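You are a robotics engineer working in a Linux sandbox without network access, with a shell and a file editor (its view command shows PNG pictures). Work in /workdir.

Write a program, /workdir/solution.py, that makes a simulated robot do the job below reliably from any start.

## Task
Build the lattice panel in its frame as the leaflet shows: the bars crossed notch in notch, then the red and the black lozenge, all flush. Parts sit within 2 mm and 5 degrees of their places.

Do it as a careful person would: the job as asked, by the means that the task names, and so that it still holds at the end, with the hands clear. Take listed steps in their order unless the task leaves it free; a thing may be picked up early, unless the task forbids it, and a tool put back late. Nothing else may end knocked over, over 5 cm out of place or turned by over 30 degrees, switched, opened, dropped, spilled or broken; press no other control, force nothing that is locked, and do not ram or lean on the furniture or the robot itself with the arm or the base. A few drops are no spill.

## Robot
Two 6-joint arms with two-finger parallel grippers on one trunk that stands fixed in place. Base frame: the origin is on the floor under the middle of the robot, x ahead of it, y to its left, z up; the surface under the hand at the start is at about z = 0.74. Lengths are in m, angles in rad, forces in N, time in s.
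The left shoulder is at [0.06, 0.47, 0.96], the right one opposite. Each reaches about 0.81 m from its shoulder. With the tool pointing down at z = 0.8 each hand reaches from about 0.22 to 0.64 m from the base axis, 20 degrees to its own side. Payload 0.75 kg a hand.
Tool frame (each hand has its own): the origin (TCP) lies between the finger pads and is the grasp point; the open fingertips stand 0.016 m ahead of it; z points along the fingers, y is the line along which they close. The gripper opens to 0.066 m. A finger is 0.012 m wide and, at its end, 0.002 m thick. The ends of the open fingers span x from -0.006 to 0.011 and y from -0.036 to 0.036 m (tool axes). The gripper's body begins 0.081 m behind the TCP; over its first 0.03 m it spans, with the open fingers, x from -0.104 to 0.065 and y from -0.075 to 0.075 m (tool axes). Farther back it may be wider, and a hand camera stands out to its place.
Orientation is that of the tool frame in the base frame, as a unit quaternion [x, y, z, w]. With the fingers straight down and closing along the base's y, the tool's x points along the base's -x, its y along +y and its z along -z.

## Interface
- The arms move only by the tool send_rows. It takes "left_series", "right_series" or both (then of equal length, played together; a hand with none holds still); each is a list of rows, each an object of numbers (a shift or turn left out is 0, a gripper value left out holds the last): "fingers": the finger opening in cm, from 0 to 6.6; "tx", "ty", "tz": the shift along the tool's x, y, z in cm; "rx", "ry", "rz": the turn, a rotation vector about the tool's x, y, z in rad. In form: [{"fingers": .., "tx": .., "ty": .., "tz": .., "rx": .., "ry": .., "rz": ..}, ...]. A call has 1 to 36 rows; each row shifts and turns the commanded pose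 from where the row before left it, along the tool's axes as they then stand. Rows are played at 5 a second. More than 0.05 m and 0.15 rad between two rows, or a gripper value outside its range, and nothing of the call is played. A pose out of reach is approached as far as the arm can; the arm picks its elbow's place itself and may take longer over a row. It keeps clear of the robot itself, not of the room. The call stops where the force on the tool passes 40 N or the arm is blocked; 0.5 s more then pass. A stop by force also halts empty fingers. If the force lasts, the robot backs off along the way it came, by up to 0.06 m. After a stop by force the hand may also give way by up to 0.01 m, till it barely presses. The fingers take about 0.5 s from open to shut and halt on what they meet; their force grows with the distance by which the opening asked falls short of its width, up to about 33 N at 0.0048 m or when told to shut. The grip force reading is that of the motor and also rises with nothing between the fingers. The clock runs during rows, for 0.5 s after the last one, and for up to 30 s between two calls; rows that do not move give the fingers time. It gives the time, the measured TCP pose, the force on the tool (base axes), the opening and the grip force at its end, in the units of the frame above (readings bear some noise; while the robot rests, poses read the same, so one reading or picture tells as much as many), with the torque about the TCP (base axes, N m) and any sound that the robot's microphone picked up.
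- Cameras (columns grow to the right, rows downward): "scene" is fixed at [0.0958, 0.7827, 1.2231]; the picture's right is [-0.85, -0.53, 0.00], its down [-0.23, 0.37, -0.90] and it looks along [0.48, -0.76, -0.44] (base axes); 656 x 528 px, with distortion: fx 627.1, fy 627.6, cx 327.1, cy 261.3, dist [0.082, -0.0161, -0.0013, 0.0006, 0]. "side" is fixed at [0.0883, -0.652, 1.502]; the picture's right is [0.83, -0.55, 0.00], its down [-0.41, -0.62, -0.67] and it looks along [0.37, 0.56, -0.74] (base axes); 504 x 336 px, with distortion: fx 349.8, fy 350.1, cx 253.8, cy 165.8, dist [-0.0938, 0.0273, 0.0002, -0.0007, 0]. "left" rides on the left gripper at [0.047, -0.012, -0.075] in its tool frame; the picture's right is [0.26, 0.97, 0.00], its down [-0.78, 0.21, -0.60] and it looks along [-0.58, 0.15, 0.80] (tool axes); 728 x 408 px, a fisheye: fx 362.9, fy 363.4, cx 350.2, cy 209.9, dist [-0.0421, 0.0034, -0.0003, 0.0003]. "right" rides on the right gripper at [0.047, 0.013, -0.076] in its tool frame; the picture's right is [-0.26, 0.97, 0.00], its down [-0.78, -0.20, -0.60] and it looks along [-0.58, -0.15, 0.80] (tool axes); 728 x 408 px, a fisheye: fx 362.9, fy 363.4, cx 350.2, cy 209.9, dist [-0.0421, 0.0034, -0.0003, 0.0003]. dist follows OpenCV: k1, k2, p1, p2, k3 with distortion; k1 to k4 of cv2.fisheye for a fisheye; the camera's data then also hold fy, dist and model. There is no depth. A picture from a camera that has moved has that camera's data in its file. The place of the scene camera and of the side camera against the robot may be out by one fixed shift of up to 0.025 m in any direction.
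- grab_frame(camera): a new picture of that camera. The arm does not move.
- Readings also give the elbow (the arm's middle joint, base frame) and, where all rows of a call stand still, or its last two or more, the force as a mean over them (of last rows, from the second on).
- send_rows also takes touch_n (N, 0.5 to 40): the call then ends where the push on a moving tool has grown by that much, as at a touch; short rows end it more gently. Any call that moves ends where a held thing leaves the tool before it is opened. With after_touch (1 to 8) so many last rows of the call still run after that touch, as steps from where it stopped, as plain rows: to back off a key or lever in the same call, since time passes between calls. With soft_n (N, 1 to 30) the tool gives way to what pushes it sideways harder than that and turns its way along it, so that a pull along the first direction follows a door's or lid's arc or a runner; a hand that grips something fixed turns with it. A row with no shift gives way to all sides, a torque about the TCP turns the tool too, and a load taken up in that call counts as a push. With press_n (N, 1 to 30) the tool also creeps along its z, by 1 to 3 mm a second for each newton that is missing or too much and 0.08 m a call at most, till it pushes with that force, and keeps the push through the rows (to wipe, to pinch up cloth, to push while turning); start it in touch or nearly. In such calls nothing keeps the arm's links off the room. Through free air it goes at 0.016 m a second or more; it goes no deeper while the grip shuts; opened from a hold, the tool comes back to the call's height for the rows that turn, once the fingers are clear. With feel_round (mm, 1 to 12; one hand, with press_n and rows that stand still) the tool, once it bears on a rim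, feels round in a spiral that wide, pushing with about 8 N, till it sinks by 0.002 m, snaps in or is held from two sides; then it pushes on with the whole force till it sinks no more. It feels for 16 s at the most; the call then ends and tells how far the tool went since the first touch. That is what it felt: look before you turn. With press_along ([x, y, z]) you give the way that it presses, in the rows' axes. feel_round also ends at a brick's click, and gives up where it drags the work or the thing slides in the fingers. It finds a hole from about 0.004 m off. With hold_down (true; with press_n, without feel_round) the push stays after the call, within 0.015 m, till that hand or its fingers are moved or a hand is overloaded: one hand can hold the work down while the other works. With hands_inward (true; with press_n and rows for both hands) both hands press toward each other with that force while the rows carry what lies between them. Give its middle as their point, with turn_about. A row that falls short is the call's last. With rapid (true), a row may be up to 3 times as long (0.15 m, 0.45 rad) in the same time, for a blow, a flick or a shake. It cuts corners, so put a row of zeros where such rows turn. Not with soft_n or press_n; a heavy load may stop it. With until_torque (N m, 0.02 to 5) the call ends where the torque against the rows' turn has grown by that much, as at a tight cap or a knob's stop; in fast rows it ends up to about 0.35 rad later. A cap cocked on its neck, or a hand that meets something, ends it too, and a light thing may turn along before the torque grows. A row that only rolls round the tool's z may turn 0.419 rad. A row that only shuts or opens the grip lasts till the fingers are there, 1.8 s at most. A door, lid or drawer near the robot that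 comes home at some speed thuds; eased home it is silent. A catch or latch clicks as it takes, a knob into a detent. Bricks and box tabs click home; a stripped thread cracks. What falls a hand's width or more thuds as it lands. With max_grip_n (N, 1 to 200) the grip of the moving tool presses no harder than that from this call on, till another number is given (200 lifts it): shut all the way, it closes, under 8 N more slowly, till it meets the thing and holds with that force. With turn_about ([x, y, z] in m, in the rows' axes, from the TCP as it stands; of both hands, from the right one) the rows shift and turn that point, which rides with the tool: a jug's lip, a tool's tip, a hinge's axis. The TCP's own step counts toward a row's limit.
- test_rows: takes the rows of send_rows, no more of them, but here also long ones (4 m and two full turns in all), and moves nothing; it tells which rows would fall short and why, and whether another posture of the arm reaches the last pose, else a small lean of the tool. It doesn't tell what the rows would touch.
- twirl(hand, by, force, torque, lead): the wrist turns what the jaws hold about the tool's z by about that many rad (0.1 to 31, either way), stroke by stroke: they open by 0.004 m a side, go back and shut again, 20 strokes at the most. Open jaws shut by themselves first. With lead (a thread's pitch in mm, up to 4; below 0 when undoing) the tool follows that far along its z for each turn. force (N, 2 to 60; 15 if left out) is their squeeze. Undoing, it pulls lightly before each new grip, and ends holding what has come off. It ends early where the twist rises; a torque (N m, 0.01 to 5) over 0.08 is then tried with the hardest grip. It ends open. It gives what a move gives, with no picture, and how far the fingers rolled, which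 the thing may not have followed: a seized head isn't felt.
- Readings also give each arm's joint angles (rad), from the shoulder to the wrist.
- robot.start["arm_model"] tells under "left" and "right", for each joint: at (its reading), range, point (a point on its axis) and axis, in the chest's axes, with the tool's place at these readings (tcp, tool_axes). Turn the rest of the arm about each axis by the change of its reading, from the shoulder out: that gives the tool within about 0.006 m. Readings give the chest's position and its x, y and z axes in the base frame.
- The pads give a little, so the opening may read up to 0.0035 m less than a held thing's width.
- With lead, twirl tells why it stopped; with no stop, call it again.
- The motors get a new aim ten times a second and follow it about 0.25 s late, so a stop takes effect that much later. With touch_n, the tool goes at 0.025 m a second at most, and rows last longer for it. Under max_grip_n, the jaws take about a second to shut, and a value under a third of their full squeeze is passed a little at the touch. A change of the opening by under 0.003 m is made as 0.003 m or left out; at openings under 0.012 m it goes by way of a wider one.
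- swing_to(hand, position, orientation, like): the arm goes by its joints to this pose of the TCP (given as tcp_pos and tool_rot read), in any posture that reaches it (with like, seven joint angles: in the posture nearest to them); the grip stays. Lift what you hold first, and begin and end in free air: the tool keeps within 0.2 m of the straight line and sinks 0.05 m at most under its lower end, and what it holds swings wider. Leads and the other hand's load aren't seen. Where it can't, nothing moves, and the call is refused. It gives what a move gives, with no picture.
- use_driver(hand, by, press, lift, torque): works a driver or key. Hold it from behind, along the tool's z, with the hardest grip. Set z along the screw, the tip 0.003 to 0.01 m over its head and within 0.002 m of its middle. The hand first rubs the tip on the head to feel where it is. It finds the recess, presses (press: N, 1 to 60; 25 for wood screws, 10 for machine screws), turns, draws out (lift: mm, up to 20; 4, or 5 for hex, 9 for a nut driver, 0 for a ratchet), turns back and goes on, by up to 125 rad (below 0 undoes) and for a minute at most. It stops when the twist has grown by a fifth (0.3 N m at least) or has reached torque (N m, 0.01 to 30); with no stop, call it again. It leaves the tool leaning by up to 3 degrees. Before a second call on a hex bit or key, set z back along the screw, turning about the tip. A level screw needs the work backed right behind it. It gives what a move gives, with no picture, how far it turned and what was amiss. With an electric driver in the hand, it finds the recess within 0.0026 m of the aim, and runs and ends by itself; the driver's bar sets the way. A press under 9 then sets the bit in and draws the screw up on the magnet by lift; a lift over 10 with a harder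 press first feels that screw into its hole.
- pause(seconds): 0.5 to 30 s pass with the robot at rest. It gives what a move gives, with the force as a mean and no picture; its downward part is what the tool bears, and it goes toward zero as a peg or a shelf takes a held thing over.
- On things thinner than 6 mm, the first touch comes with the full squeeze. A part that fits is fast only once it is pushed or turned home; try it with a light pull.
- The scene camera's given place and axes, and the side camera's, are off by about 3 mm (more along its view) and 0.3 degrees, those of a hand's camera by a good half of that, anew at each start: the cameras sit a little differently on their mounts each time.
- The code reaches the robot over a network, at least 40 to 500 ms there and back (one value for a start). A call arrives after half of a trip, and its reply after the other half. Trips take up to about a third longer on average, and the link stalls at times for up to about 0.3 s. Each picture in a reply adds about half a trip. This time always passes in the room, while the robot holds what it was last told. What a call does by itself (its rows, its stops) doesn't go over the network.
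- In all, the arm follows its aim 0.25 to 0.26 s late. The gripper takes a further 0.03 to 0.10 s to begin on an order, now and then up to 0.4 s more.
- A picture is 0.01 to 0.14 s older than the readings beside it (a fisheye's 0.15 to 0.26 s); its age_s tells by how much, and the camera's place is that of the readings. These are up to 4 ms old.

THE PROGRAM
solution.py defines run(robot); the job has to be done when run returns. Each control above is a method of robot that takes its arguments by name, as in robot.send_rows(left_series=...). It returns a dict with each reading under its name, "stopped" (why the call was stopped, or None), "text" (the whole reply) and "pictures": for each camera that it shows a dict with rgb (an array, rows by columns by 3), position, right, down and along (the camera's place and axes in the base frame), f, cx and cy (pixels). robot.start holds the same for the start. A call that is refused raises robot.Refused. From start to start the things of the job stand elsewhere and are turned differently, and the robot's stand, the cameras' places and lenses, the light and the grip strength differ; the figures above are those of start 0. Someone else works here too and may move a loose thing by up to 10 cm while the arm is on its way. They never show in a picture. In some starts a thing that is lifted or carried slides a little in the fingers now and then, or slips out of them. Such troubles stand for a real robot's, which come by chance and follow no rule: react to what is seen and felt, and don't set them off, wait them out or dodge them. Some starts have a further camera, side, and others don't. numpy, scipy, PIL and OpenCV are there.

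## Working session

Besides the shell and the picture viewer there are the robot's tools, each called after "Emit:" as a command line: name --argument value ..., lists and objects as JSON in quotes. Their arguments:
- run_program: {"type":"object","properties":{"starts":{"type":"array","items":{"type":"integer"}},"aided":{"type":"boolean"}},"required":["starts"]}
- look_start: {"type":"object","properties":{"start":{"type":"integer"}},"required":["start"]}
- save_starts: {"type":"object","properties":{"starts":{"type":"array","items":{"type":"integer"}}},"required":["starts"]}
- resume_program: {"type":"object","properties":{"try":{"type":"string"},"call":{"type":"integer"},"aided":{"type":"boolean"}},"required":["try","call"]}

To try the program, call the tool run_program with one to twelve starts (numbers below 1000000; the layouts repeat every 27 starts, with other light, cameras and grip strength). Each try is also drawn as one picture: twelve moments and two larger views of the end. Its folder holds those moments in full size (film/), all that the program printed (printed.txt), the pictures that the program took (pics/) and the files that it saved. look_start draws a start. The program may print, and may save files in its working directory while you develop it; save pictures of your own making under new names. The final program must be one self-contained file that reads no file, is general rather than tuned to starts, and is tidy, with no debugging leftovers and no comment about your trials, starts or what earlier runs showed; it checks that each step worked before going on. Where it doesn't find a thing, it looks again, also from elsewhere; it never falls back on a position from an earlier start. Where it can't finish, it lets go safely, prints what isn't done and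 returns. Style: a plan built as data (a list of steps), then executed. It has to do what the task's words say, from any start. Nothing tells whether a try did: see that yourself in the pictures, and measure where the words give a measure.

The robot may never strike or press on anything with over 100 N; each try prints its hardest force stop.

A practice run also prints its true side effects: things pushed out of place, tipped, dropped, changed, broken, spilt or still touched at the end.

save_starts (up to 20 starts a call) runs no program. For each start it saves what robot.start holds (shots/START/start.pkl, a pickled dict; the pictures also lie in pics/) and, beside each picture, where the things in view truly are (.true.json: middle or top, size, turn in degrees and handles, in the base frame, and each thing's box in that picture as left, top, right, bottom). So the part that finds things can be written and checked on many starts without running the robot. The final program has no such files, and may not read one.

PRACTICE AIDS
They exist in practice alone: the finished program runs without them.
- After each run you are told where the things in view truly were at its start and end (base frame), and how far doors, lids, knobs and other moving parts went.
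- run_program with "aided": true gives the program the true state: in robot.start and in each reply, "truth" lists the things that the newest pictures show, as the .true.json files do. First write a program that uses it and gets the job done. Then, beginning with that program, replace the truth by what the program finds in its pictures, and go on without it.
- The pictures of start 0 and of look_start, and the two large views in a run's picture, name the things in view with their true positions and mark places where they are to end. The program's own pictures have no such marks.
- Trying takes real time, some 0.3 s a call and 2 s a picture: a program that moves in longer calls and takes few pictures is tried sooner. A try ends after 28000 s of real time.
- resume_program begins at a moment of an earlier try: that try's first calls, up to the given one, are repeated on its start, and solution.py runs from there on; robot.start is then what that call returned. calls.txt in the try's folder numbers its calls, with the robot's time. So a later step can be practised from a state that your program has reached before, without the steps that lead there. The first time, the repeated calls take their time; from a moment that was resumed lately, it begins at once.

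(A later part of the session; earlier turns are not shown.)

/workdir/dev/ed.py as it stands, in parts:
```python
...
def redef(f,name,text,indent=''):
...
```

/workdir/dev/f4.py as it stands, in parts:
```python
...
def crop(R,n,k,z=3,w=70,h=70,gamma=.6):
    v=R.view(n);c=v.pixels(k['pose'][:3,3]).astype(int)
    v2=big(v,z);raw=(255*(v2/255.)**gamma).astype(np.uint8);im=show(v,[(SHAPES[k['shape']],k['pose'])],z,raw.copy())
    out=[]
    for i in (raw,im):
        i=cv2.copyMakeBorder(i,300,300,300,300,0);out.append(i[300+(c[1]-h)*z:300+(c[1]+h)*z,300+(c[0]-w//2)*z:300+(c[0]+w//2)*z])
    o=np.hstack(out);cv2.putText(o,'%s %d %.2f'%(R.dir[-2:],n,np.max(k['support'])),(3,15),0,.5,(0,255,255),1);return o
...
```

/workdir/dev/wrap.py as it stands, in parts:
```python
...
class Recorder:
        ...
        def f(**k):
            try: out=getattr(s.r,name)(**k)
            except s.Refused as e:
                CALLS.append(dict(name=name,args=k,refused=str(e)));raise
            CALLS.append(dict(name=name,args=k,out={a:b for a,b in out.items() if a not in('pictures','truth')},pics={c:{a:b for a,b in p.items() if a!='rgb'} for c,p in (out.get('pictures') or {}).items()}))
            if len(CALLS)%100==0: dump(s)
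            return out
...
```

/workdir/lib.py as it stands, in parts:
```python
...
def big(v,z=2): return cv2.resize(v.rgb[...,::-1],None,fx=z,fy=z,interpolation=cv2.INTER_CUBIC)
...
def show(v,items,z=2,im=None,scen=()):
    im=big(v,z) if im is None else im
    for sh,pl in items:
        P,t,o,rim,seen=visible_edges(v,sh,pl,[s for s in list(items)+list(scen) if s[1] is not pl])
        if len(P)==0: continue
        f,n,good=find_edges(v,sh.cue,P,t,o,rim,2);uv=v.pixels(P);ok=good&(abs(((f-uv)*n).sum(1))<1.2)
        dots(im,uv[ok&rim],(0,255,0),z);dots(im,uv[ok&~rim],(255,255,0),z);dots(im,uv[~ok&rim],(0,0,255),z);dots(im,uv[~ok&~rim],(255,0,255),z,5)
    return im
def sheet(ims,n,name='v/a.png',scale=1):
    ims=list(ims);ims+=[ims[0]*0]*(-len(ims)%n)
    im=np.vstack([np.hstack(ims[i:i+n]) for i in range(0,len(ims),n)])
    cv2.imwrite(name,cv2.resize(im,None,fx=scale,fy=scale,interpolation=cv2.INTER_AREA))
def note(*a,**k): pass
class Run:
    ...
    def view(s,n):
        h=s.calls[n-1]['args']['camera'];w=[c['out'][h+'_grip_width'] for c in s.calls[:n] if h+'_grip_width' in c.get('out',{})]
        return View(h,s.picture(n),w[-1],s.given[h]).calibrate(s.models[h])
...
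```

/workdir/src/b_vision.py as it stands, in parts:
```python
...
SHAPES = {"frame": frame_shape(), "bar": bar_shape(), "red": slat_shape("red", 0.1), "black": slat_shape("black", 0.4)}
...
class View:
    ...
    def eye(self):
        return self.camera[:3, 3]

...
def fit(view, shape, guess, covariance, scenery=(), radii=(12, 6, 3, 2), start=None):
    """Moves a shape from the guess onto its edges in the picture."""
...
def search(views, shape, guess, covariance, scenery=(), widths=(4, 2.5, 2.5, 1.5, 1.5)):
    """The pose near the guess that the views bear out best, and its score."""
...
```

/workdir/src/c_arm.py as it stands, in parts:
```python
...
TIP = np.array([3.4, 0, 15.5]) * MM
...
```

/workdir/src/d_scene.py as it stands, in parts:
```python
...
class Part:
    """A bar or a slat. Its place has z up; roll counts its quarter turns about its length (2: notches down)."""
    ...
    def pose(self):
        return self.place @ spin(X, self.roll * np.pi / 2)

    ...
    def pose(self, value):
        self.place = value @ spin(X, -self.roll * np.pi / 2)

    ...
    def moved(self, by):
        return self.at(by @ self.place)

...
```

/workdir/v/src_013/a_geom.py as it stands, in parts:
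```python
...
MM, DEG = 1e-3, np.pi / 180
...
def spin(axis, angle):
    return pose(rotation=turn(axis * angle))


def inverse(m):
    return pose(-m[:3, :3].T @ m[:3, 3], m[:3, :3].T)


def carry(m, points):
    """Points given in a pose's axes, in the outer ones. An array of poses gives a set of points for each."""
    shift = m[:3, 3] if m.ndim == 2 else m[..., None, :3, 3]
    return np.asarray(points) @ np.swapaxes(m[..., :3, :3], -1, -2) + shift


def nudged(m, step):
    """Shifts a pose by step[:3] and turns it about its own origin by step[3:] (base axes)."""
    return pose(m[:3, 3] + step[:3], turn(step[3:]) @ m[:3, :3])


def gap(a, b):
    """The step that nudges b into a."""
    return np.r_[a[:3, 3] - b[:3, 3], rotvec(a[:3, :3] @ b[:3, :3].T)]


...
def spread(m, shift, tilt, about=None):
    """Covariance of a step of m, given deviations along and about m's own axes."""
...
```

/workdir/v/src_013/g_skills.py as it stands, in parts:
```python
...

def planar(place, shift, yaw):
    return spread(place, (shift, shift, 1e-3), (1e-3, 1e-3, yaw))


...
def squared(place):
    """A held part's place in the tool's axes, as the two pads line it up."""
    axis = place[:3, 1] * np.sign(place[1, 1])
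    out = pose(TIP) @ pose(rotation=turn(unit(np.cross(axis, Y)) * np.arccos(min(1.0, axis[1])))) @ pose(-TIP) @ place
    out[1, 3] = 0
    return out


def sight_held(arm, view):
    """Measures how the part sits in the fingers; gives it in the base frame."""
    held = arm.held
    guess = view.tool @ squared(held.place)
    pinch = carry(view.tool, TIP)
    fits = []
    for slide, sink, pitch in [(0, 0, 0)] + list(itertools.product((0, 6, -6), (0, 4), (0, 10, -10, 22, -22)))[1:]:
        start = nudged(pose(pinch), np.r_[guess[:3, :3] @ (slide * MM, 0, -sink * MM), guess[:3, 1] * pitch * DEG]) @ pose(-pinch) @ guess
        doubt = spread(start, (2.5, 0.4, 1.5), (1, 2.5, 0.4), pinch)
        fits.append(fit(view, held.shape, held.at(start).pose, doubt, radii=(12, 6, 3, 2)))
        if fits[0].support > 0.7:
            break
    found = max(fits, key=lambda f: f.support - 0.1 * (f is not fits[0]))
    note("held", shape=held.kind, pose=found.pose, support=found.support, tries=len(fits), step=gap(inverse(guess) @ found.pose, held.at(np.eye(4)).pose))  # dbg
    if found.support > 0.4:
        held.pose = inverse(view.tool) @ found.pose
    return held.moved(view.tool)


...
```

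View /workdir/start0/pics/000_side.png

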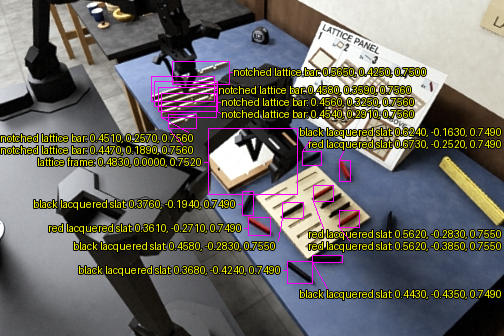

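```bash
cd /workdir && ls runs runs/013_start11 runs/013_start11/film | head -80; nproc; free -g | head -2; cat dev/f7.py dev/f4.py dev/f6.py dev/res.py dev/d5.py dev/d8.py dev/d9.py dev/film.py dev/pp.py tt.py
```

```text
runs:
003_start14
004_start0
005_start0
006_start0
007_start1
007_start14
007_start19
007_start22
007_start26
007_start8
009_start20
009_start22
009_start3
010_start11
010_start6
011_start22
012_start0
012_start11
012_start13
012_start15
012_start16
012_start18
012_start2
012_start23
012_start24
012_start5
012_start6
012_start9
013_start11
013_start13
013_start15
013_start16
013_start18
013_start6
014_start6
015_start6
016_start6
017_start6
018_start13

runs/013_start11:
calls.txt
film
film.png
log.pkl
pics
printed.txt
solution.py

runs/013_start11/film:
00_0s.png
01_26s.png
02_79s.png
03_106s.png
04_137s.png
05_173s.png
06_244s.png
07_307s.png
08_382s.png
09_473s.png
10_650s.png
11_751s.png
2
               total        used        free      shared  buff/cache   available
Mem:               3           0           3           0           0           3
from dev.f4 import *
import lib
np.set_printoptions(precision=1)
OPT=[]
lib.note=lambda t,**k:OPT.append(k['scores'])
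rng=np.random.default_rng(1);ims=[];t0=time.time()
for s in (11,13,16,18,15,6):
    R=Run(f'013_start{s}');out={'bar':[],'red':[],'black':[]}
    for k in R.notes:
        if k['tag']=='pick': p=k
        if k['tag']=='loose':
            v=R.view(k['call']);res=[]
            fl=SLOT_FLOOR if p['place'][2,3]>.752 else TABLE
            for d in (0,4,-4):
                sup,part=recognise([v],k['shape'],p['place']@level(d*MM,rng.choice([-1,1])*d*.7*MM,0,d*(.2 if k['shape']=='bar' else .8)*DEG),fl);res.append((sup,part,OPT[-1]))
            g=np.array([gap(inverse(res[0][1].place)@r[1].place,np.eye(4)) for r in res]);e=np.ptp(g,0)
            sc=np.array(res[0][2]);fl=k['roll'][0]%2
            bad=e[0]>1.2*MM or e[1]>1*MM or any(r[1].roll!=k['roll'][0] for r in res)
            out[k['shape']].append('%.0f/%.0f'%(sc[fl::2].max()*100,sc[1-fl::2].max()*100)+('!(%.1f,%.1f,%s)'%(e[0]/MM,e[1]/MM,''.join(str(r[1].roll) for r in res)) if bad else ''))
            if k['shape']=='black' and (bad or res[0][0]<.45): ims.append(crop(R,k['call'],dict(k,pose=res[0][1].pose,support=res[0][0]),3,70,75))
    print(s,*[' '.join(o) for o in out.values()],sep=' | ')
print(time.time()-t0)
if ims: sheet(ims[:8],4)
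from lib import *
def crop(R,n,k,z=3,w=70,h=70,gamma=.6):
    v=R.view(n);c=v.pixels(k['pose'][:3,3]).astype(int)
    v2=big(v,z);raw=(255*(v2/255.)**gamma).astype(np.uint8);im=show(v,[(SHAPES[k['shape']],k['pose'])],z,raw.copy())
    out=[]
    for i in (raw,im):
        i=cv2.copyMakeBorder(i,300,300,300,300,0);out.append(i[300+(c[1]-h)*z:300+(c[1]+h)*z,300+(c[0]-w//2)*z:300+(c[0]+w//2)*z])
    o=np.hstack(out);cv2.putText(o,'%s %d %.2f'%(R.dir[-2:],n,np.max(k['support'])),(3,15),0,.5,(0,255,255),1);return o
if __name__=='__main__':
  ims=[]
  for s,ns in ((13,(678,599,489,657)),(18,(384,))):
    R=Run(f'013_start{s}')
    for n in ns: ims+=[crop(R,n,k) for k in R.notes if k['call']==n and k.get('shape')=='black']
  R=Run('013_start16');ims+=[crop(R,k['call'],k) for k in R.notes if k['tag']=='slot' and k['slot'] in(12,17)]
  R=Run('013_start11');ims+=[crop(R,k['call'],k) for k in R.notes if k['tag']=='slot' and k['slot'] in(12,)]
  sheet(ims,4)
from lib import *
# jam test: builds a main that wiggles from a recorded state
R=Run(sys.argv[1]);n=int(sys.argv[2]);k=[k for k in R.notes if k['tag']=='follow' and k['call']==n][0];h=k['hand'];m=R.models[h]
L=lambda a:'np.array(%s)'%np.round(a,7).tolist()
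open('dev/res.py','w').write(f'''
def run(robot):
    a=Arm.__new__(Arm);a.robot=robot;a.hand='{h}';a.take(robot.start);a.given_mount={L(R.given[h])};a.model=ArmModel('{h}',{L(m.mount)},{L(m.offsets)},{L(m.cast)});a.lead_error=np.zeros((2,6));a.held=None
    a.aim=forward('{h}',{L(k['wanted']+k['lead'])});t0=a.tool
    def say(t):
        o=CALLS[-1]['out'];g=gap(a.tool,t0);print(t,np.round(g[:3]/MM,1),np.round(g[3:]/DEG,1),o['{h}_wrist_force'])
    a.push([np.zeros(3)]*2);say('relax')
    a.push([-4*Z,-8*Z,-8*Z]);say('push')
    along=a.tool[:3,0]*(1,1,0)
    for amp in (2,3.5):
        a.push([-7*Z+amp*s*along for s in (1,1,-1,-1,1,1,-1,-1,0)]);say('wiggle')
    a.push([-8*Z]*3);say('push')
''')

def run(robot):
    a=Arm.__new__(Arm);a.robot=robot;a.hand='left';a.take(robot.start);a.given_mount=np.array([[0.257254, -0.7752357, -0.5769142, 0.0476331], [0.9663403, 0.2079948, 0.1514088, -0.0125616], [0.0026177, -0.5964459, 0.802649, -0.0763296], [0.0, 0.0, 0.0, 1.0]]);a.model=ArmModel('left',np.array([[0.2577813, -0.7754443, -0.5763983, 0.0457929], [0.9661951, 0.2093442, 0.1504728, -0.0102069], [0.0039824, -0.5957023, 0.8031955, -0.075738], [0.0, 0.0, 0.0, 1.0]]),np.array([0.0433872, -0.0001823, -0.0122148, -0.1188059, 0.0258095, -0.0318106, 0.0004938, 0.0010303, -0.0005297]),np.array([-0.0022789, 0.0, -0.0083453]));a.lead_error=np.zeros((2,6));a.held=None
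    a.aim=forward('left',np.array([-0.9994272, 1.0534432, 0.8210536, 0.124765, 1.2555848, -1.0289913]));t0=a.tool
    def say(t):
        o=CALLS[-1]['out'];g=gap(a.tool,t0);print(t,np.round(g[:3]/MM,1),np.round(g[3:]/DEG,1),o['left_wrist_force'])
    a.push([np.zeros(3)]*2);say('relax')
    a.push([-4*Z,-8*Z,-8*Z]);say('push')
    along=a.tool[:3,0]*(1,1,0)
    for amp in (2,3.5):
        a.push([-7*Z+amp*s*along for s in (1,1,-1,-1,1,1,-1,-1,0)]);say('wiggle')
    a.push([-8*Z]*3);say('push')
from lib import *
def poly(G,im,planes,col,z=TABLE):
    m=(distance_to([planes],G.at_height(z))<0).astype(np.uint8)
    cv2.drawContours(im,cv2.findContours(m,cv2.RETR_LIST,cv2.CHAIN_APPROX_NONE)[0],-1,col,1)
def draw(B,V=None):
    G=Ground(.16,.96,-.72,.76);im=np.dstack([((G.bare(V)>.4)*90).astype(np.uint8) if V else np.zeros(G.points.shape[:2],np.uint8)]*3).copy()
    for b in list(B.fixtures)+list(B.table): poly(G,im,b,(0,200,0))
    for b in B.leaflet: poly(G,im,b,(255,255,255))
    poly(G,im,blocks_of([(FRAME_SLAB,B.frame)])[0],(0,160,255),.75)
    for p in B.loose:
        c={'red':(0,0,255),'black':(255,120,0),'bar':(200,255,255) if p.roll==0 else (255,0,255)}[p.kind]
        cv2.fillConvexPoly(im,cv2.convexHull((G.cells(carry(p.place,p.outline))*8).astype(np.int32)),c,cv2.LINE_AA,3)
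        if p.place[2,3]>.753: cv2.circle(im,tuple(G.cells(p.place[:3,3]).astype(int).tolist()),3,(0,255,0),-1)
    return G,im
if __name__=='__main__':
  ims=[]
  for s in map(int,sys.argv[1:]):
    V,M,F=surveyed(s);B=Bench({});B.frame=F;t=time.time();B.take_stock(V)
    pickle.dump((M,vars(B)),open(f'v/bench{s}.pkl','wb')) if 0 else pickle.dump(dict(M={h:vars(M[h]) for h in M},frame=F,loose=[vars(p) for p in B.loose],fixtures=B.fixtures,leaflet=B.leaflet,table=B.table),open(f'v/bench{s}.pkl','wb'))
    print(s,'%.1f'%(time.time()-t),[sum(p.kind==k and p.roll==r for p in B.loose) for k,r in(('bar',0),('bar',2),('red',0),('black',0))],'flat',sum(p.flat for p in B.loose),'fix',len(B.fixtures),len(B.leaflet))
    G,im=draw(B,V);im=im[::-1,::-1].copy();cv2.putText(im,str(s),(5,20),0,.7,(0,255,255),2);ims.append(im)
  sheet(ims,4,scale=.68)
from lib import *
import lib
NT=[];lib.note=lambda tag,**k:NT.append(k)
def load(s):
    d=pickle.load(open(f'v/bench{s}.pkl','rb'));arms={}
    for h in HANDS:
        a=arms[h]=Arm.__new__(Arm);a.hand=h;a.model=ArmModel(**d['M'][h]);a.held=None
    B=Bench(arms);B.frame=d['frame'];B.loose=[Part(**p) for p in d['loose']];B.fixtures,B.leaflet,B.table=d['fixtures'],d['leaflet'],d['table']
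    n=B.leaflet[0,0];p=n[:3]*n[3]/1;f=unit(n[:3]*(1,1,0));d0=(n[3]-n[2]*TABLE)/norm(n[:2]);m=f*np.sin(LEAFLET_SLOPE)+Z*np.cos(LEAFLET_SLOPE);B.leaflet[0,0]=np.r_[m,m@(f*d0+Z*TABLE)]
    return B
if __name__=='__main__':
  for s in map(int,sys.argv[1:]):
    B=load(s);t=time.time();sh=best_shift(B,SLOTS);k=NT[-1]
    o='%d t%.1f F(%d,%d) shift(%d,%d) %.0f<%.0f blk %d'%(s,time.time()-t,*B.frame[:2,3]*1e3,*sh[:2]*1e3,k['cost'],k['unshifted'],len(in_the_way(B,sh)))
    if norm(sh): o+=' grip %.1f'%rail_grip(B,sh)[0]
    B.frame=pose(sh)@B.frame;r=[]
    for sl in SLOTS:
        poses,base=grips(sl);c={h:(seat_costs(B,a,sl,poses).min(0)+base) for h,a in B.arms.items()};h=min(c,key=lambda h:c[h].min()+(5*(h=="right") if sl.kind=="bar" else h=="left"));at=np.unravel_index(c[h].argmin(),base.shape)
        r.append('%s%d%s'%(h[0],round(LEANS[at[1]]/DEG),' abcd'[at[0]].strip()) if np.isfinite(c[h].min()) else 'X')
    print(o,*r)
from dev.d8 import *
for s in map(int,sys.argv[1:]):
    B=load(s);sh=best_shift(B,SLOTS);B.frame=pose(sh)@B.frame;t=time.time();r=[]
    for sl in SLOTS:
        R=Relay(B,sl);T=min((best_take(B,p,sl.roll,R.finish) for p in B.loose if p.kind==sl.kind),key=lambda t:t.cost)
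        if not np.isfinite(T.cost): r.append('X');continue
        if T.grip is None: r.append('slide')
        else:
            g=T.grip;y=g[:3,1];tw=wrap(np.arctan2(-y[0],y[1]),np.pi)/DEG;lean=np.arccos(-g[2,2].clip(-1,1))/DEG
            d=seat_costs(B,T.arm,sl,(spin(Z,-np.arctan2(-y[0],y[1]))@g)[None]).min()
            r.append('%s%.0f%s%s%s/%.1f'%(T.arm.hand[0],lean,'t%.0f'%tw if abs(tw)>1 else '','F'*T.part.flat,'' if d<4 else 'R',T.cost))
        B.loose.remove(T.part);B.filled.append(sl)
    print(s,'t%.0f'%(time.time()-t),*r)
import cv2,glob,sys,numpy as np
fs=sorted(glob.glob(f'runs/{sys.argv[1]}/film/*.png'))
x0,y0,x1,y1=map(int,sys.argv[2:6]) if len(sys.argv)>5 else (0,0,9999,9999)
ims=[cv2.imread(f) for f in fs];ims=[i for i in ims if i.shape==ims[0].shape][:12]
ims=[i[y0:y1,x0:x1] for i in ims];ims+=[ims[0]*0]*(12-len(ims))
im=np.vstack([np.hstack(ims[k:k+4]) for k in (0,4,8)]);s=1600/im.shape[1]
cv2.imwrite('v/a.png',cv2.resize(im,None,fx=s,fy=s,interpolation=cv2.INTER_CUBIC))
import cv2,glob,numpy as np,sys
n=int(sys.argv[2]);fs=sorted(glob.glob(f'/workdir/runs/{sys.argv[1]}/pics/*.png'))[-2*n:]
a=[cv2.resize(cv2.imread(f)[250:480,20:430],(728,408)) for f in fs[0::2]];b=[cv2.imread(f) for f in fs[1::2]]
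im=np.vstack([np.hstack(a),np.hstack(b)]);s=min(1,1500/im.shape[1])
cv2.imwrite('/workdir/v/a.png',cv2.resize(im,None,fx=s,fy=s,interpolation=cv2.INTER_AREA))
import json,glob,sys
def truth(s):
    T={}
    for f in glob.glob(f'shots/{s}/pics/*.true.json'):
        for t in json.load(open(f))['things']:
            T[(t['name'],tuple(t['centre']))]=t
    return list(T.values())
if __name__=='__main__':
  for s in range(27):
    T=truth(s)
    if not T: continue
    print('start',s,len(T))
    for nm in sorted(set(t['name'] for t in T)):
        print('  ',nm[:10],set(tuple(t['size']) for t in T if t['name']==nm),' '.join('(%d,%d,%d|%d,%d)'%(*[c*1000 for c in t['centre']],t['yaw'],t['tilt']) for t in T if t['name']==nm))
```

```bash
cd /workdir && cat dev/f3.py dev/f1.py && ./r dev/f3.py '013*' | cut -c1-900 && ./r dev/f1.py '013*' | cut -c1-700
```

```text
from lib import *
for d in sorted(glob.glob('runs/'+sys.argv[1])):
    R=Run(os.path.basename(d));out=[]
    for n in R.notes:
        if n['tag']=='insert': out.append('| %s%d/%d:'%(n['hand'][0],n['slot'],np.arctan2(*(inverse(n['held'])[[0,2],2]*(1,-1)))/DEG))
        if n['tag']=='height':
            a=n['at']/MM
            out.append('%.0f'%a[2]+('(%.1f,%.1f)'%(a[0],a[1]) if out[-1][-1]==':' else ''))
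        if n['tag']=='slot': out.append('[%.2f %.1f]'%(max(n['support']),n['ends'].max()/MM))
    print(d[5:],' '.join(out))
from lib import *
np.set_printoptions(precision=1,suppress=True,linewidth=200)
for d in sorted(glob.glob('runs/'+sys.argv[1])):
    R=Run(os.path.basename(d));last=None;out={'bar':[],'slat':[]}
    for n in R.notes:
        if n['tag']=='pick': last=n
        if n['tag']=='held' and last:
            s=n['step'];out['bar' if n['shape']=='bar' else 'slat'].append('%s%.0f,%.0f|%.0f'%('?' if n['support']<.6 else '',s[0]/MM,s[2]/MM,s[4]/DEG));last=None
    g=[c['out']['left_grip_force'] for c in R.calls if 'out' in c and 0.004<c['out'].get('left_grip_width',0)<0.009]
    print(d[5:],'grip %.0f'%np.median(g),'\n  bars',' '.join(out['bar']),'\n  slats',' '.join(out['slat']))
013_start11 | l0/9: 24(-0.3,0.1) 15 -1 -1 [0.70 0.1] | l1/0: 23(-0.9,0.3) 13 -1 -2 [0.77 0.1] | l2/0: 24(-0.8,-0.2) 13 -1 -2 [0.85 0.1] | l3/15: 19(-1.6,1.9) 14 -1 -1 [0.81 0.1] | l4/0: 23(0.2,1.0) 13 -1 -5 [0.82 -0.5] | l5/0: 24(-0.0,0.0) 12 -1 -6 [0.89 0.3] | l6/24: 24(1.0,-0.0) 16 3 -3 [0.43 0.3] | l7/24: 23(-0.9,0.2) 11 -2 -6 [0.58 1.7] | r8/24: 25(-0.2,-0.4) 14 -3 -3 [0.79 -0.1] | r9/24: 23(-0.4,-0.9) 12 -2 -3 [0.65 -0.2] | l10/35: 22(-0.4,0.7) 13 -1 -5 [0.76 1.1] | l11/24: 23(0.8,0.5) 12 -1 -6 [0.89 -0.2] | r12/0: 25(-0.2,0.5) 14 -2 -3 [0.09 3.2] | r13/-4: 23(0.5,0.1) 16 -2 -4 [0.23 -0.4] | r14/35: 21(-0.6,1.8) 12 -2 -3 [0.55 -0.0] | r15/14: 26(1.2,-0.2) 14 -2 -4 [0.44 -0.2] | l16/30: 23(-0.3,-0.8) 10 -1 -6 [0.81 -1.2] | r17/22: 24(0.5,-0.9) 12 -2 -4 [0.81 0.4]
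013_start13 | l0/4: 27(1.3,2.0) 11 -0 -1 [0.80 0.1] | l1/0: 24(-1.1,-0.4) 11 -1 -1 [0.81 -0.3] | l2/0: 24(0.0,-0.0) 14 11 11 11 3 -1 [0.83 -0.2] | l3/-19: 22(1.1,-0.5) 15 -1 -3 [0.94 0.0] | l4/0: 23(-1.3,-0.3) 17 17 17 17 | l4/3: 23(-1.2,-0.4) 16 13 13 13 13 | l4/8: 22(-0.7,-0.5) 13 12 12 12 12 | l4/0: 24(-0.6,-1.0) 12 10 11 11 10 | l4/0: 23(0.1,-1.8) 12 11 11 11 11 | l4/0: 22(0.1,-0.6) 13 11 11 11 11 | l4/5: 23(-0.4,-0.1) 13 11 11 11 11 | l4/4: 22(-0.3,0.1) 13 12 12 11 11 | l4/5: 22(-1.1,-0.0) 13 13 13 13 13 | l4/5: 24(-0.5,-0.9) 15 10 10 10 10 | l4/4: 23(-0.5,-0.1) 12 11 11 11 11 | l4/6: 25(-0.6,-0.7) 15 13 13 13 13 | l4/4: 25(1.0,-0.5) 15 9 9 9 8 | l4/2: | l4/4: 22(1.2,1.1) 12 -1 -1 [1.00 0.1] | l5/0: 23(1.0,1.0) 13 -2 -2 [0.99 -0.3] | l6/20: 23(-0.1,-0.3) 12 -0 -2 [0.67 -0.2] | r7/0: 23(-0.2,-1.1) 13 -1 -1 [0.91 -0.5] | r8/4: 24(-1.4,-1.4) 13 -1 -2 [0.92 -0.2] | r9/5: 26(-0.0,-1.0) 1
013_start15 | l0/0: 24(-0.0,0.1) 14 -1 -2 [0.72 0.3] | l1/0: | l1/0: 26(0.8,0.8) 14 5 -2 -8 [0.70 0.1] | l2/0:
013_start16 | l0/24: 22(-1.5,-0.8) 14 -0 -1 [0.85 0.1] | l1/15: 25(0.4,1.2) 13 -0 -1 [0.79 -0.4] | l2/4: 26(0.5,1.2) 13 -1 -2 [0.80 0.1] | r3/5: 23(-1.1,0.1) 13 -1 -2 [0.77 -0.1] | l4/20: 25(1.3,-1.5) 16 8 2 -6 [0.81 -0.6] | l5/5: 25(-0.1,-0.5) 18 11 -0 -1 [0.75 0.3] | l6/14: 23(1.7,0.8) 12 -1 -4 [0.87 -0.6] | l7/19: 24(0.6,-1.0) 12 -1 -4 [0.89 0.2] | r8/19: 24(-0.3,-1.0) 12 -1 -3 [0.96 1.2] | r9/19: 23(0.9,-0.7) 12 -0 -2 [0.89 -0.1] | l10/24: 23(-0.5,-0.3) 11 -0 -4 [0.72 -0.4] | l11/5: 24(0.1,0.5) 11 1 -4 [0.96 2.0] | r12/0: 23(0.0,0.7) 11 -1 -4 [0.08 0.4] | r13/0: 23(1.6,0.9) 11 -1 -5 [0.02 0.2] | r14/34: 20(-1.3,-0.5) 13 0 -3 [0.77 1.2] | r15/9: 26(3.6,0.6) 14 -0 -5 [0.55 0.9] | r16/29: 26(0.6,0.3) 14 0 -3 [0.74 0.7] | r17/10: 22(-1.1,-0.1) 12 -1 -5 [0.57 9.0]
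013_start18 | l0/-24: 20(0.9,1.6) 12 -1 -1 [0.89 0.5] | l1/4: 23(-0.0,0.1) 13 -2 -2 [0.75 -0.2] | l2/0: 24(1.0,-0.6) 12 -2 -2 [0.70 -0.2] | l3/14: 22(-1.6,1.1) 16 -2 -3 [0.68 0.0] | l4/4: 23(0.7,0.3) 12 -3 -3 [0.67 0.2] | l5/0: 23(-1.7,0.2) 13 10 10 10 10 | l5/0: 23(-1.1,-0.3) 10 -4 -5 [0.83 0.3] | l6/14: 24(-0.5,-0.9) 13 -1 -2 [0.95 -1.0] | l7/10: 25(0.2,0.1) 11 -1 -2 [0.94 -0.8] | r8/24: 23(0.2,-0.0) 12 -1 -2 [0.66 -0.3] | r9/24: 20(-0.8,-0.3) 13 0 -2 [0.85 -0.1] | l10/34: 24(-0.2,1.1) 16 4 1 [0.46 0.7] | l11/4: 23(-0.2,0.7) 10 -2 -3 [0.85 -0.7] | r12/-4: 22(0.2,-1.4) 13 -0 -1 [0.49 -1.1] | r13/-10: 22(1.1,-0.0) 12 -1 -2 [0.09 0.1] | r14/34: 20(-1.1,-1.3) 13 -1 -1 [0.75 0.0] | r15/14: 25(0.7,-0.8) 13 -1 -2 [0.47 0.7] | l16/0: 24(1.2,-0.7) 13 -1 -1 [0.53 -0.9] | r17/20: 22(-1.4,-0.1) 19 16 -0 -1 [0.64 -1.4]
013_start6 | l0/19: 23(-0.5,-0.7) 11 -1 -1 [0.82 -0.1] | l1/4:
013_start11 grip 22 
  bars 0,-0|1 -0,1|-1 -0,1|-1 -1,-0|-0 0,0|1 0,0|0 
  slats 1,0|0 -1,-1|2 0,1|0 -2,-1|3 0,0|0 1,0|-0 1,-1|1 -0,1|0 1,-2|2 -0,-1|1 -0,-0|1 -1,0|1 1,0|-0 0,0|-0 -1,-0|1 -4,2|8
013_start13 grip 33 
  bars -0,1|-1 0,1|-1 0,1|-1 0,0|-0 -0,-2|3 -0,1|-0 0,1|-1 -0,1|-1 0,2|-2 0,-0|1 0,1|-0 
  slats 1,-4|-1 -1,-1|1 -0,-1|0 -0,-0|-0 1,-1|-0 2,-1|1 0,-0|-0 -0,-1|0 1,-1|0 -0,-1|0 -2,-1|1 -0,-1|0
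013_start15 grip 29 
  bars -0,0|-0 ?0,1|-1 
  slats 
013_start16 grip 21 
  bars -0,0|-0 -0,-0|1 -1,0|0 0,0|-0 1,-0|-0 -0,1|0 -0,1|-0 
  slats 1,-0|-1 1,-1|1 0,-0|-1 -0,-0|2 0,0|1 0,-0|1 1,-1|0 -1,-0|1 -0,-1|-1 0,-2|2 0,-1|0 0,-0|1 0,1|1 0,-1|0 2,-1|1 0,0|-1
013_start18 grip 23 
  bars 0,0|-0 0,1|-1 1,1|-0 0,0|-0 0,0|-0 0,0|-0 
  slats 1,-1|1 -0,1|-0 -1,-1|1 -0,1|1 -1,0|0 6,-3|1 1,1|-1 0,-4|1 0,0|1 -0,0|1 0,-0|1 1,-0|0 1,-1|0 0,1|0
013_start6 grip 26 
  bars -1,-2|2 
  slats 
```

```bash
cd /workdir && cat > dev/tmp.py <<'EOF'
from dev.ed import *
redef('g','sight_held','''
def sight_held(arm, view):
    """Measures how the part sits in the fingers, where it may have slid or swung; gives it in the base frame."""
    held = arm.held
    guess, pinch = view.tool @ squared(held.place), carry(view.tool, TIP)
    options = []
    for sink, pitch in itertools.product((0, 6), (0, 8, -8, 17, -17, 27, -27)):
        start = nudged(pose(pinch), np.r_[-Z * sink * MM, guess[:3, 1] * pitch * DEG]) @ pose(-pinch) @ guess
        doubt = spread(start, (1.2, 0.4, 1.5), (0.8, 1.5, 0.3), pinch) * (3 if options else 1)
        place, score = search([view], held.shape, held.at(start).pose, doubt)
        options.append((score - 0.06 * bool(options), place))
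    score, place = max(options, key=lambda option: option[0])
    note("held", shape=held.kind, pose=place, support=score, tries=[o[0] for o in options], step=gap(inverse(guess) @ place, held.at(np.eye(4)).pose), roll=held.roll, guess=guess)  # dbg
    if score > FAINT:
        held.pose = inverse(view.tool) @ place
    return held.moved(view.tool)
''')
sub('g','def planar(place','FAINT = 0.3    # a score under which a part does not count as seen\n\n\ndef planar(place')
EOF
./r dev/tmp.py
cat > dev/g1.py <<'EOF'
from dev.f4 import *
import lib
np.set_printoptions(precision=1)
NT=[];lib.note=lambda t,**k:NT.append(k)
class A: pass
E={'bar':[],'red':[],'black':[]};ims=[];t0=time.time()
for s in (11,13,16,18,15,6):
    R=Run(f'013_start{s}');out=[]
    for i,k in enumerate(R.notes):
        if k['tag']!='held': continue
        v=R.view(k['call']);z=k['pose'][2,2];y=k['pose'][2,1]
        if abs(z)<.8: continue
        roll=0 if z>0 else 2
        guess=k['pose']@inverse(nudged(spin(X,roll*np.pi/2),k['step']))
        a=A();a.held=Part(k['shape'],inverse(v.tool)@guess,roll)
        new=sight_held(a,v);n=NT[-1];old=k['pose']@spin(X,-roll*np.pi/2)
        hs=[]
        for q in R.notes[i+1:]:
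            if q['tag']=='height': hs.append(q['at'])
            if q['tag'] in('held','slot','pick','left'): break
        t=np.array(n['tries'])
        o='%.0f/%.0f'%(t[0]*100,t[1:].max()*100+6)
        if q['tag']=='slot' and len(hs)>2:
            at=nudged(np.eye(4),hs[-2])   # old estimate relative to the seat
            e=[gap(at@inverse(old)@p,np.eye(4))[[0,2,4]]/(MM,MM,DEG) for p in (guess,old,new.place)];E[k['shape']].append(e)
            if abs(e[2][0])>2.5: o+='!%s'%e[2]
        if t.argmax(): o+='*%s'%(n['step'][[0,2,4]]/(MM,MM,DEG));ims.append(crop(R,k['call'],dict(k,pose=n['pose'],support=n['support']),2,200,140))
        out.append(k['shape'][:2]+o)
    print(s,*out)
for k,e in E.items(): e=np.array(e);print(k,'mean',e.mean(0).tolist().__repr__()[:0],*e.mean(0),'sd',*e.std(0))
print(time.time()-t0)
if ims: sheet(ims[:6],2)
EOF
./r dev/g1.py
```

```text
11 ba57/59 ba57/58 ba61/66 ba62/64 ba66/64 ba61/65 re75/75 re58/60![ 4.   2.4 -1.5] re70/74 re59/61![ 2.8 -2.1 -2.1] re68/70 re67/71 bl57/57 bl71/78*[-0.4  3.3  3.4] bl65/65 bl66/80*[-0.6  2.1  1.1] bl67/73*[-0.8  3.4  2.1] bl55/56 bl69/69 bl72/76 bl62/62 bl65/69![ 2.6 -2.4 -6.2]
13 ba62/61 ba59/65 ba66/64 ba75/76 ba65/69 ba69/73 ba72/73 ba79/85*[-0.6 -5.2  2. ] ba74/74 ba72/75 ba74/75 ba77/78 ba73/78 ba70/75 ba70/75 ba74/83*[ 0.6 -7.4  2.6] ba73/75 ba72/73 ba74/75 ba74/84*[ 1.5 -7.   3.4] ba77/76 ba67/71 ba74/83*[ 1.6 -4.3  4.6] ba75/75 ba73/73 re61/67 re73/74 re60/71*[ 2.5 -7.6 -7.8] re58/60 re53/57 bl54/57 bl64/70 bl55/56 bl69/77*[-1.2  1.9  2.5] bl62/71*[-2.7 -3.5 -2.3] bl42/64*[-4.8  2.5 18.9] bl27/55*[-7.3  5.3 20.4] bl16/63*[-6.2  2.9 20.5] bl62/64 bl44/52![-3.9  1.5  4. ]*[-0.3  1.1 -8.2] bl61/61
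16 ba59/71![ 3.2 -1.4 -2.3]*[ 1.6 -0.7 -2. ] ba61/63 ba59/67![ 3.7 -1.2 -7.2]*[ 2.4 -0.3 -6.9] ba74/75 ba47/47![-3.8 -2.   0.1] ba68/71![3.  1.1 0.4] ba61/66 re64/67 re62/64 re68/69 re62/64 re67/68![ 3.2 -1.7 -0.5] re61/63 re67/68 bl60/60 bl67/67 bl60/61 bl67/67 bl67/72 bl68/67 bl68/68 bl67/67 bl66/70
18 ba62/69*[0.2 2.9 4.9] ba64/64 ba56/55 ba68/69![ 2.5 -4.4  1.1] ba65/65 ba57/59 ba61/61![ 2.7 -4.1  1.5] re57/58 re66/69 re53/55 re63/64![ 4.1 -3.4  0.1] re60/59![ 4.1 -1.2  0.7] bl62/63 bl59/61 bl58/59 bl63/63 bl59/59 bl57/58 bl65/66 bl62/66 bl64/64
15 ba55/56 ba55/59
6 ba68/67
bar mean  [ 0.5 -1.4 -0.1] [ 0.3 -1.  -0.1] [ 0.4 -1.2  0.1] sd [1.2 1.4 0.6] [1.1 1.3 0.1] [1.7 1.6 2. ]
red mean  [ 0.9 -0.3 -1. ] [ 0.8 -0.8 -0.1] [ 1.9 -2.1 -0.6] sd [1.4 1.5 1. ] [1.1 1.2 0.2] [1.5 1.8 2.2]
black mean  [ 0.5 -0.2 -0.6] [ 1.  -0.8 -0.1] [0.2 0.1 0.1] sd [1.9 1.7 2.9] [1.  1.1 0.2] [1.2 1.6 1.6]
38.576786518096924
```

View /workdir/v/a.png

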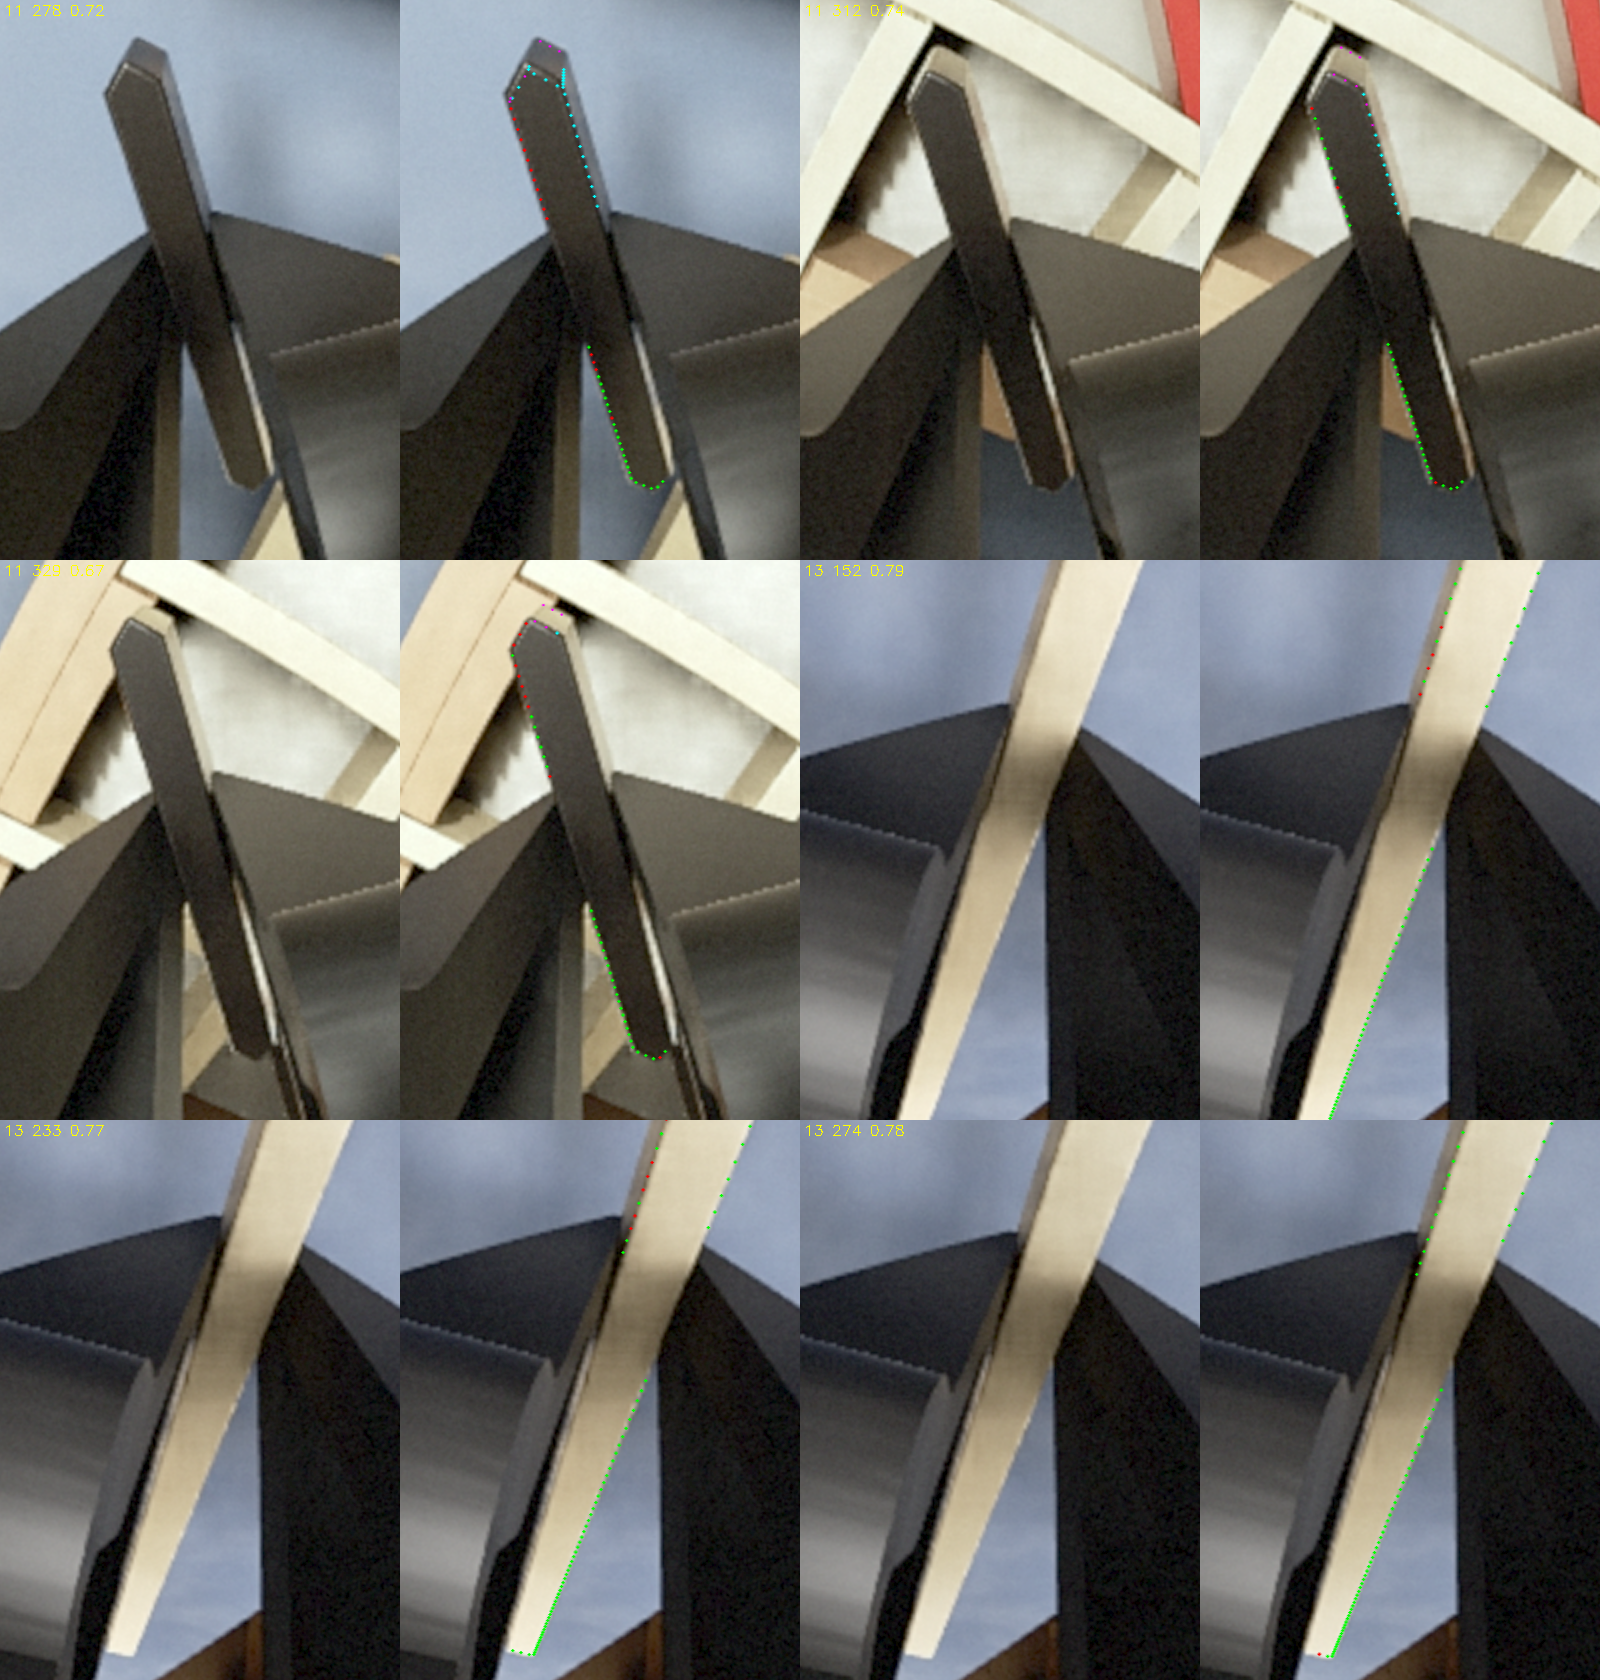

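```bash
cd /workdir && cat > dev/tmp.py <<'EOF'
from dev.ed import *
redef('g','sight_held','''
def sight_held(arm, view):
    """Measures how the part sits in the fingers, where it may have slid or swung; gives it in the base frame."""
    held = arm.held
    guess, pinch = view.tool @ squared(held.place), carry(view.tool, TIP)
    fits = []
    for sink, pitch in itertools.product((0, 3, 6, 9), (0, 3, -3, 6, -6, 10, -10, 15, -15, 20, -20, 26, -26)):
        start = nudged(pose(pinch), np.r_[-Z * sink * MM, guess[:3, 1] * pitch * DEG]) @ pose(-pinch) @ guess
        doubt = spread(start, (1, 0.4, 1), (0.8, 1, 0.3), pinch)
        fits.append(fit(view, held.shape, held.at(start).pose, doubt, radii=(3, 3, 3, 2)))
        if fits[0].support > 0.75:
            break
    found = max(fits, key=lambda f: f.support - 0.1 * (f is not fits[0]))
    note("held", shape=held.kind, pose=found.pose, support=found.support, tries=[f.support for f in fits], step=gap(inverse(guess) @ found.pose, held.at(np.eye(4)).pose), roll=held.roll, guess=guess)  # dbg
    if found.support > 0.4:
        held.pose = inverse(view.tool) @ found.pose
    return held.moved(view.tool)
''')
EOF
./r dev/tmp.py
sed -i "s|o='%.0f/%.0f'%(t\[0\]\*100,t\[1:\].max()\*100+6)|o='%.0f'%(t[0]*100)+('/%.0f'%(t[1:].max()*100) if len(t)>1 else '')|; s|if t.argmax():|if n['support']!=t[0]:|; s|2,200,140))|1,300,200))|; s|ims\[:6\],2|ims[:8],2|" dev/g1.py; ./r dev/g1.py
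```

```text
11 ba98 ba96 ba98 ba95 ba90 ba88 re100 re100![ 3.1  3.2 -2.3] re84 re92 re94 re100 bl68/67 bl26/84*[-0.8 -0.1  5.5] bl92 bl97 bl62/85*[-0.3  0.2  2.9] bl57/56 bl89 bl88 bl63/57 bl42/49![ 5.7 -2.9 -8.7]
13 ba89 ba91 ba87 ba96 ba29/98*[-0.5 -6.   5.9] ba71/85*[-0.6 -2.8  5.3] ba83 ba88 ba88 ba76 ba79 ba70/98*[ 0.2 -2.9  6.1] ba92 ba71/93*[ 0.1 -1.   3.1] ba53/89*[ 0.1 -1.7  3.4] ba83 ba95 ba75 ba62/99*[ 0.2 -1.4  3.6] ba85 ba92 ba44/88*[-0.3 -2.4  5.9] ba72/99*[-0.1 -1.6  5.2] ba89 ba90 re100 re100 re100 re97 re100 bl78 bl74/72 bl40/65*[-0.3 -2.7 -5.7] bl66/73 bl86 bl17/41*[-0.8 -1.8 14.9] bl26/57*[-2.2  1.  26. ] bl24/86*[-1.3  0.5 19.9] bl91 bl3/41![-3.7  1.2 -7.8]*[ -0.    0.8 -20.1] bl97
16 ba100 ba95 ba100 ba100 ba91 ba98 ba93 re100 re87 re97 re91 re92 re47/53 re95 bl63/67![ 2.6  0.5 -1.5] bl100 bl80 bl89 bl97 bl57/53 bl100 bl76 bl100
18 ba98 ba97 ba97 ba97 ba92 ba92 ba55/87![ 4.1 -6.6  5.1]*[-0.3 -2.2  5.9] re100 re100 re93 re100 re97![ 3.   0.5 -0.6] bl49/49![-4.4  6.  -1. ] bl58/75*[ 0.1  0.7 -3.1] bl100 bl79 bl70/58 bl41/63*[-0.7 -7.9 20.2] bl32/60*[-0.1  0.9 -3.2] bl97 bl71/77![ 2.7 -0.1 -1.4]
15 ba86 ba25/35*[ -4.  -12.5  26.1]
6 ba97
bar mean  [ 0.5 -1.4 -0.1] [ 0.3 -1.  -0.1] [ 0.5 -1.3  0.2] sd [1.2 1.4 0.6] [1.1 1.3 0.1] [1.2 1.5 1.1]
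red mean  [ 0.9 -0.3 -1. ] [ 0.8 -0.8 -0.1] [ 0.7 -0.3 -0.7] sd [1.4 1.5 1. ] [1.1 1.2 0.2] [1.3 1.2 0.9]
black mean  [ 0.5 -0.2 -0.6] [ 1.  -0.8 -0.1] [ 0.5 -0.2 -0.7] sd [1.9 1.7 2.9] [1.  1.1 0.2] [1.8 2.3 4.4]
23.330685138702393
```

```bash
cd /workdir && cat > dev/g2.py <<'EOF'
from dev.f4 import *
import lib
np.set_printoptions(precision=1)
NT=[];lib.note=lambda t,**k:NT.append(k)
class A: pass
ims=[]
for s,js in ((13,(4,11)),(18,(6,)),(15,(1,))):
    R=Run(f'013_start{s}');H=[k for k in R.notes if k['tag']=='held']
    for j in js:
        k=H[j];v=R.view(k['call']);roll=0 if k['pose'][2,2]>0 else 2
        guess=k['pose']@inverse(nudged(spin(X,roll*np.pi/2),k['step']))
        a=A();a.held=Part(k['shape'],inverse(v.tool)@guess,roll);new=sight_held(a,v);n=NT[-1]
        x0=250 if v.hand=='left' else 200
        ims+=[big(v,2)[:,2*x0:2*x0+400]]+[show(v,[(SHAPES['bar'],p)],2)[:,2*x0:2*x0+400] for p in (k['pose'],n['pose'])]
        print(s,k['call'],k['support'],k['step'][[0,2,4]]/(MM,MM,DEG),n['support'],n['step'][[0,2,4]]/(MM,MM,DEG))
sheet(ims,6,scale=.75)
EOF
./r dev/g2.py
```

```text
13 125 0.7654320987654321 [-0.3 -2.3  2.9] 0.975609756097561 [-0.5 -6.   5.9]
13 193 0.8518518518518519 [ 1.2 -0.9  3.7] 0.9767441860465116 [ 0.2 -2.9  6.1]
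18 162 0.625 [-6.   0.7  0.8] 0.8717948717948718 [-0.3 -2.2  5.9]
15 119 0.208955223880597 [ 0.   0.9 -0.5] 0.34782608695652173 [ -4.  -12.5  26.1]
```

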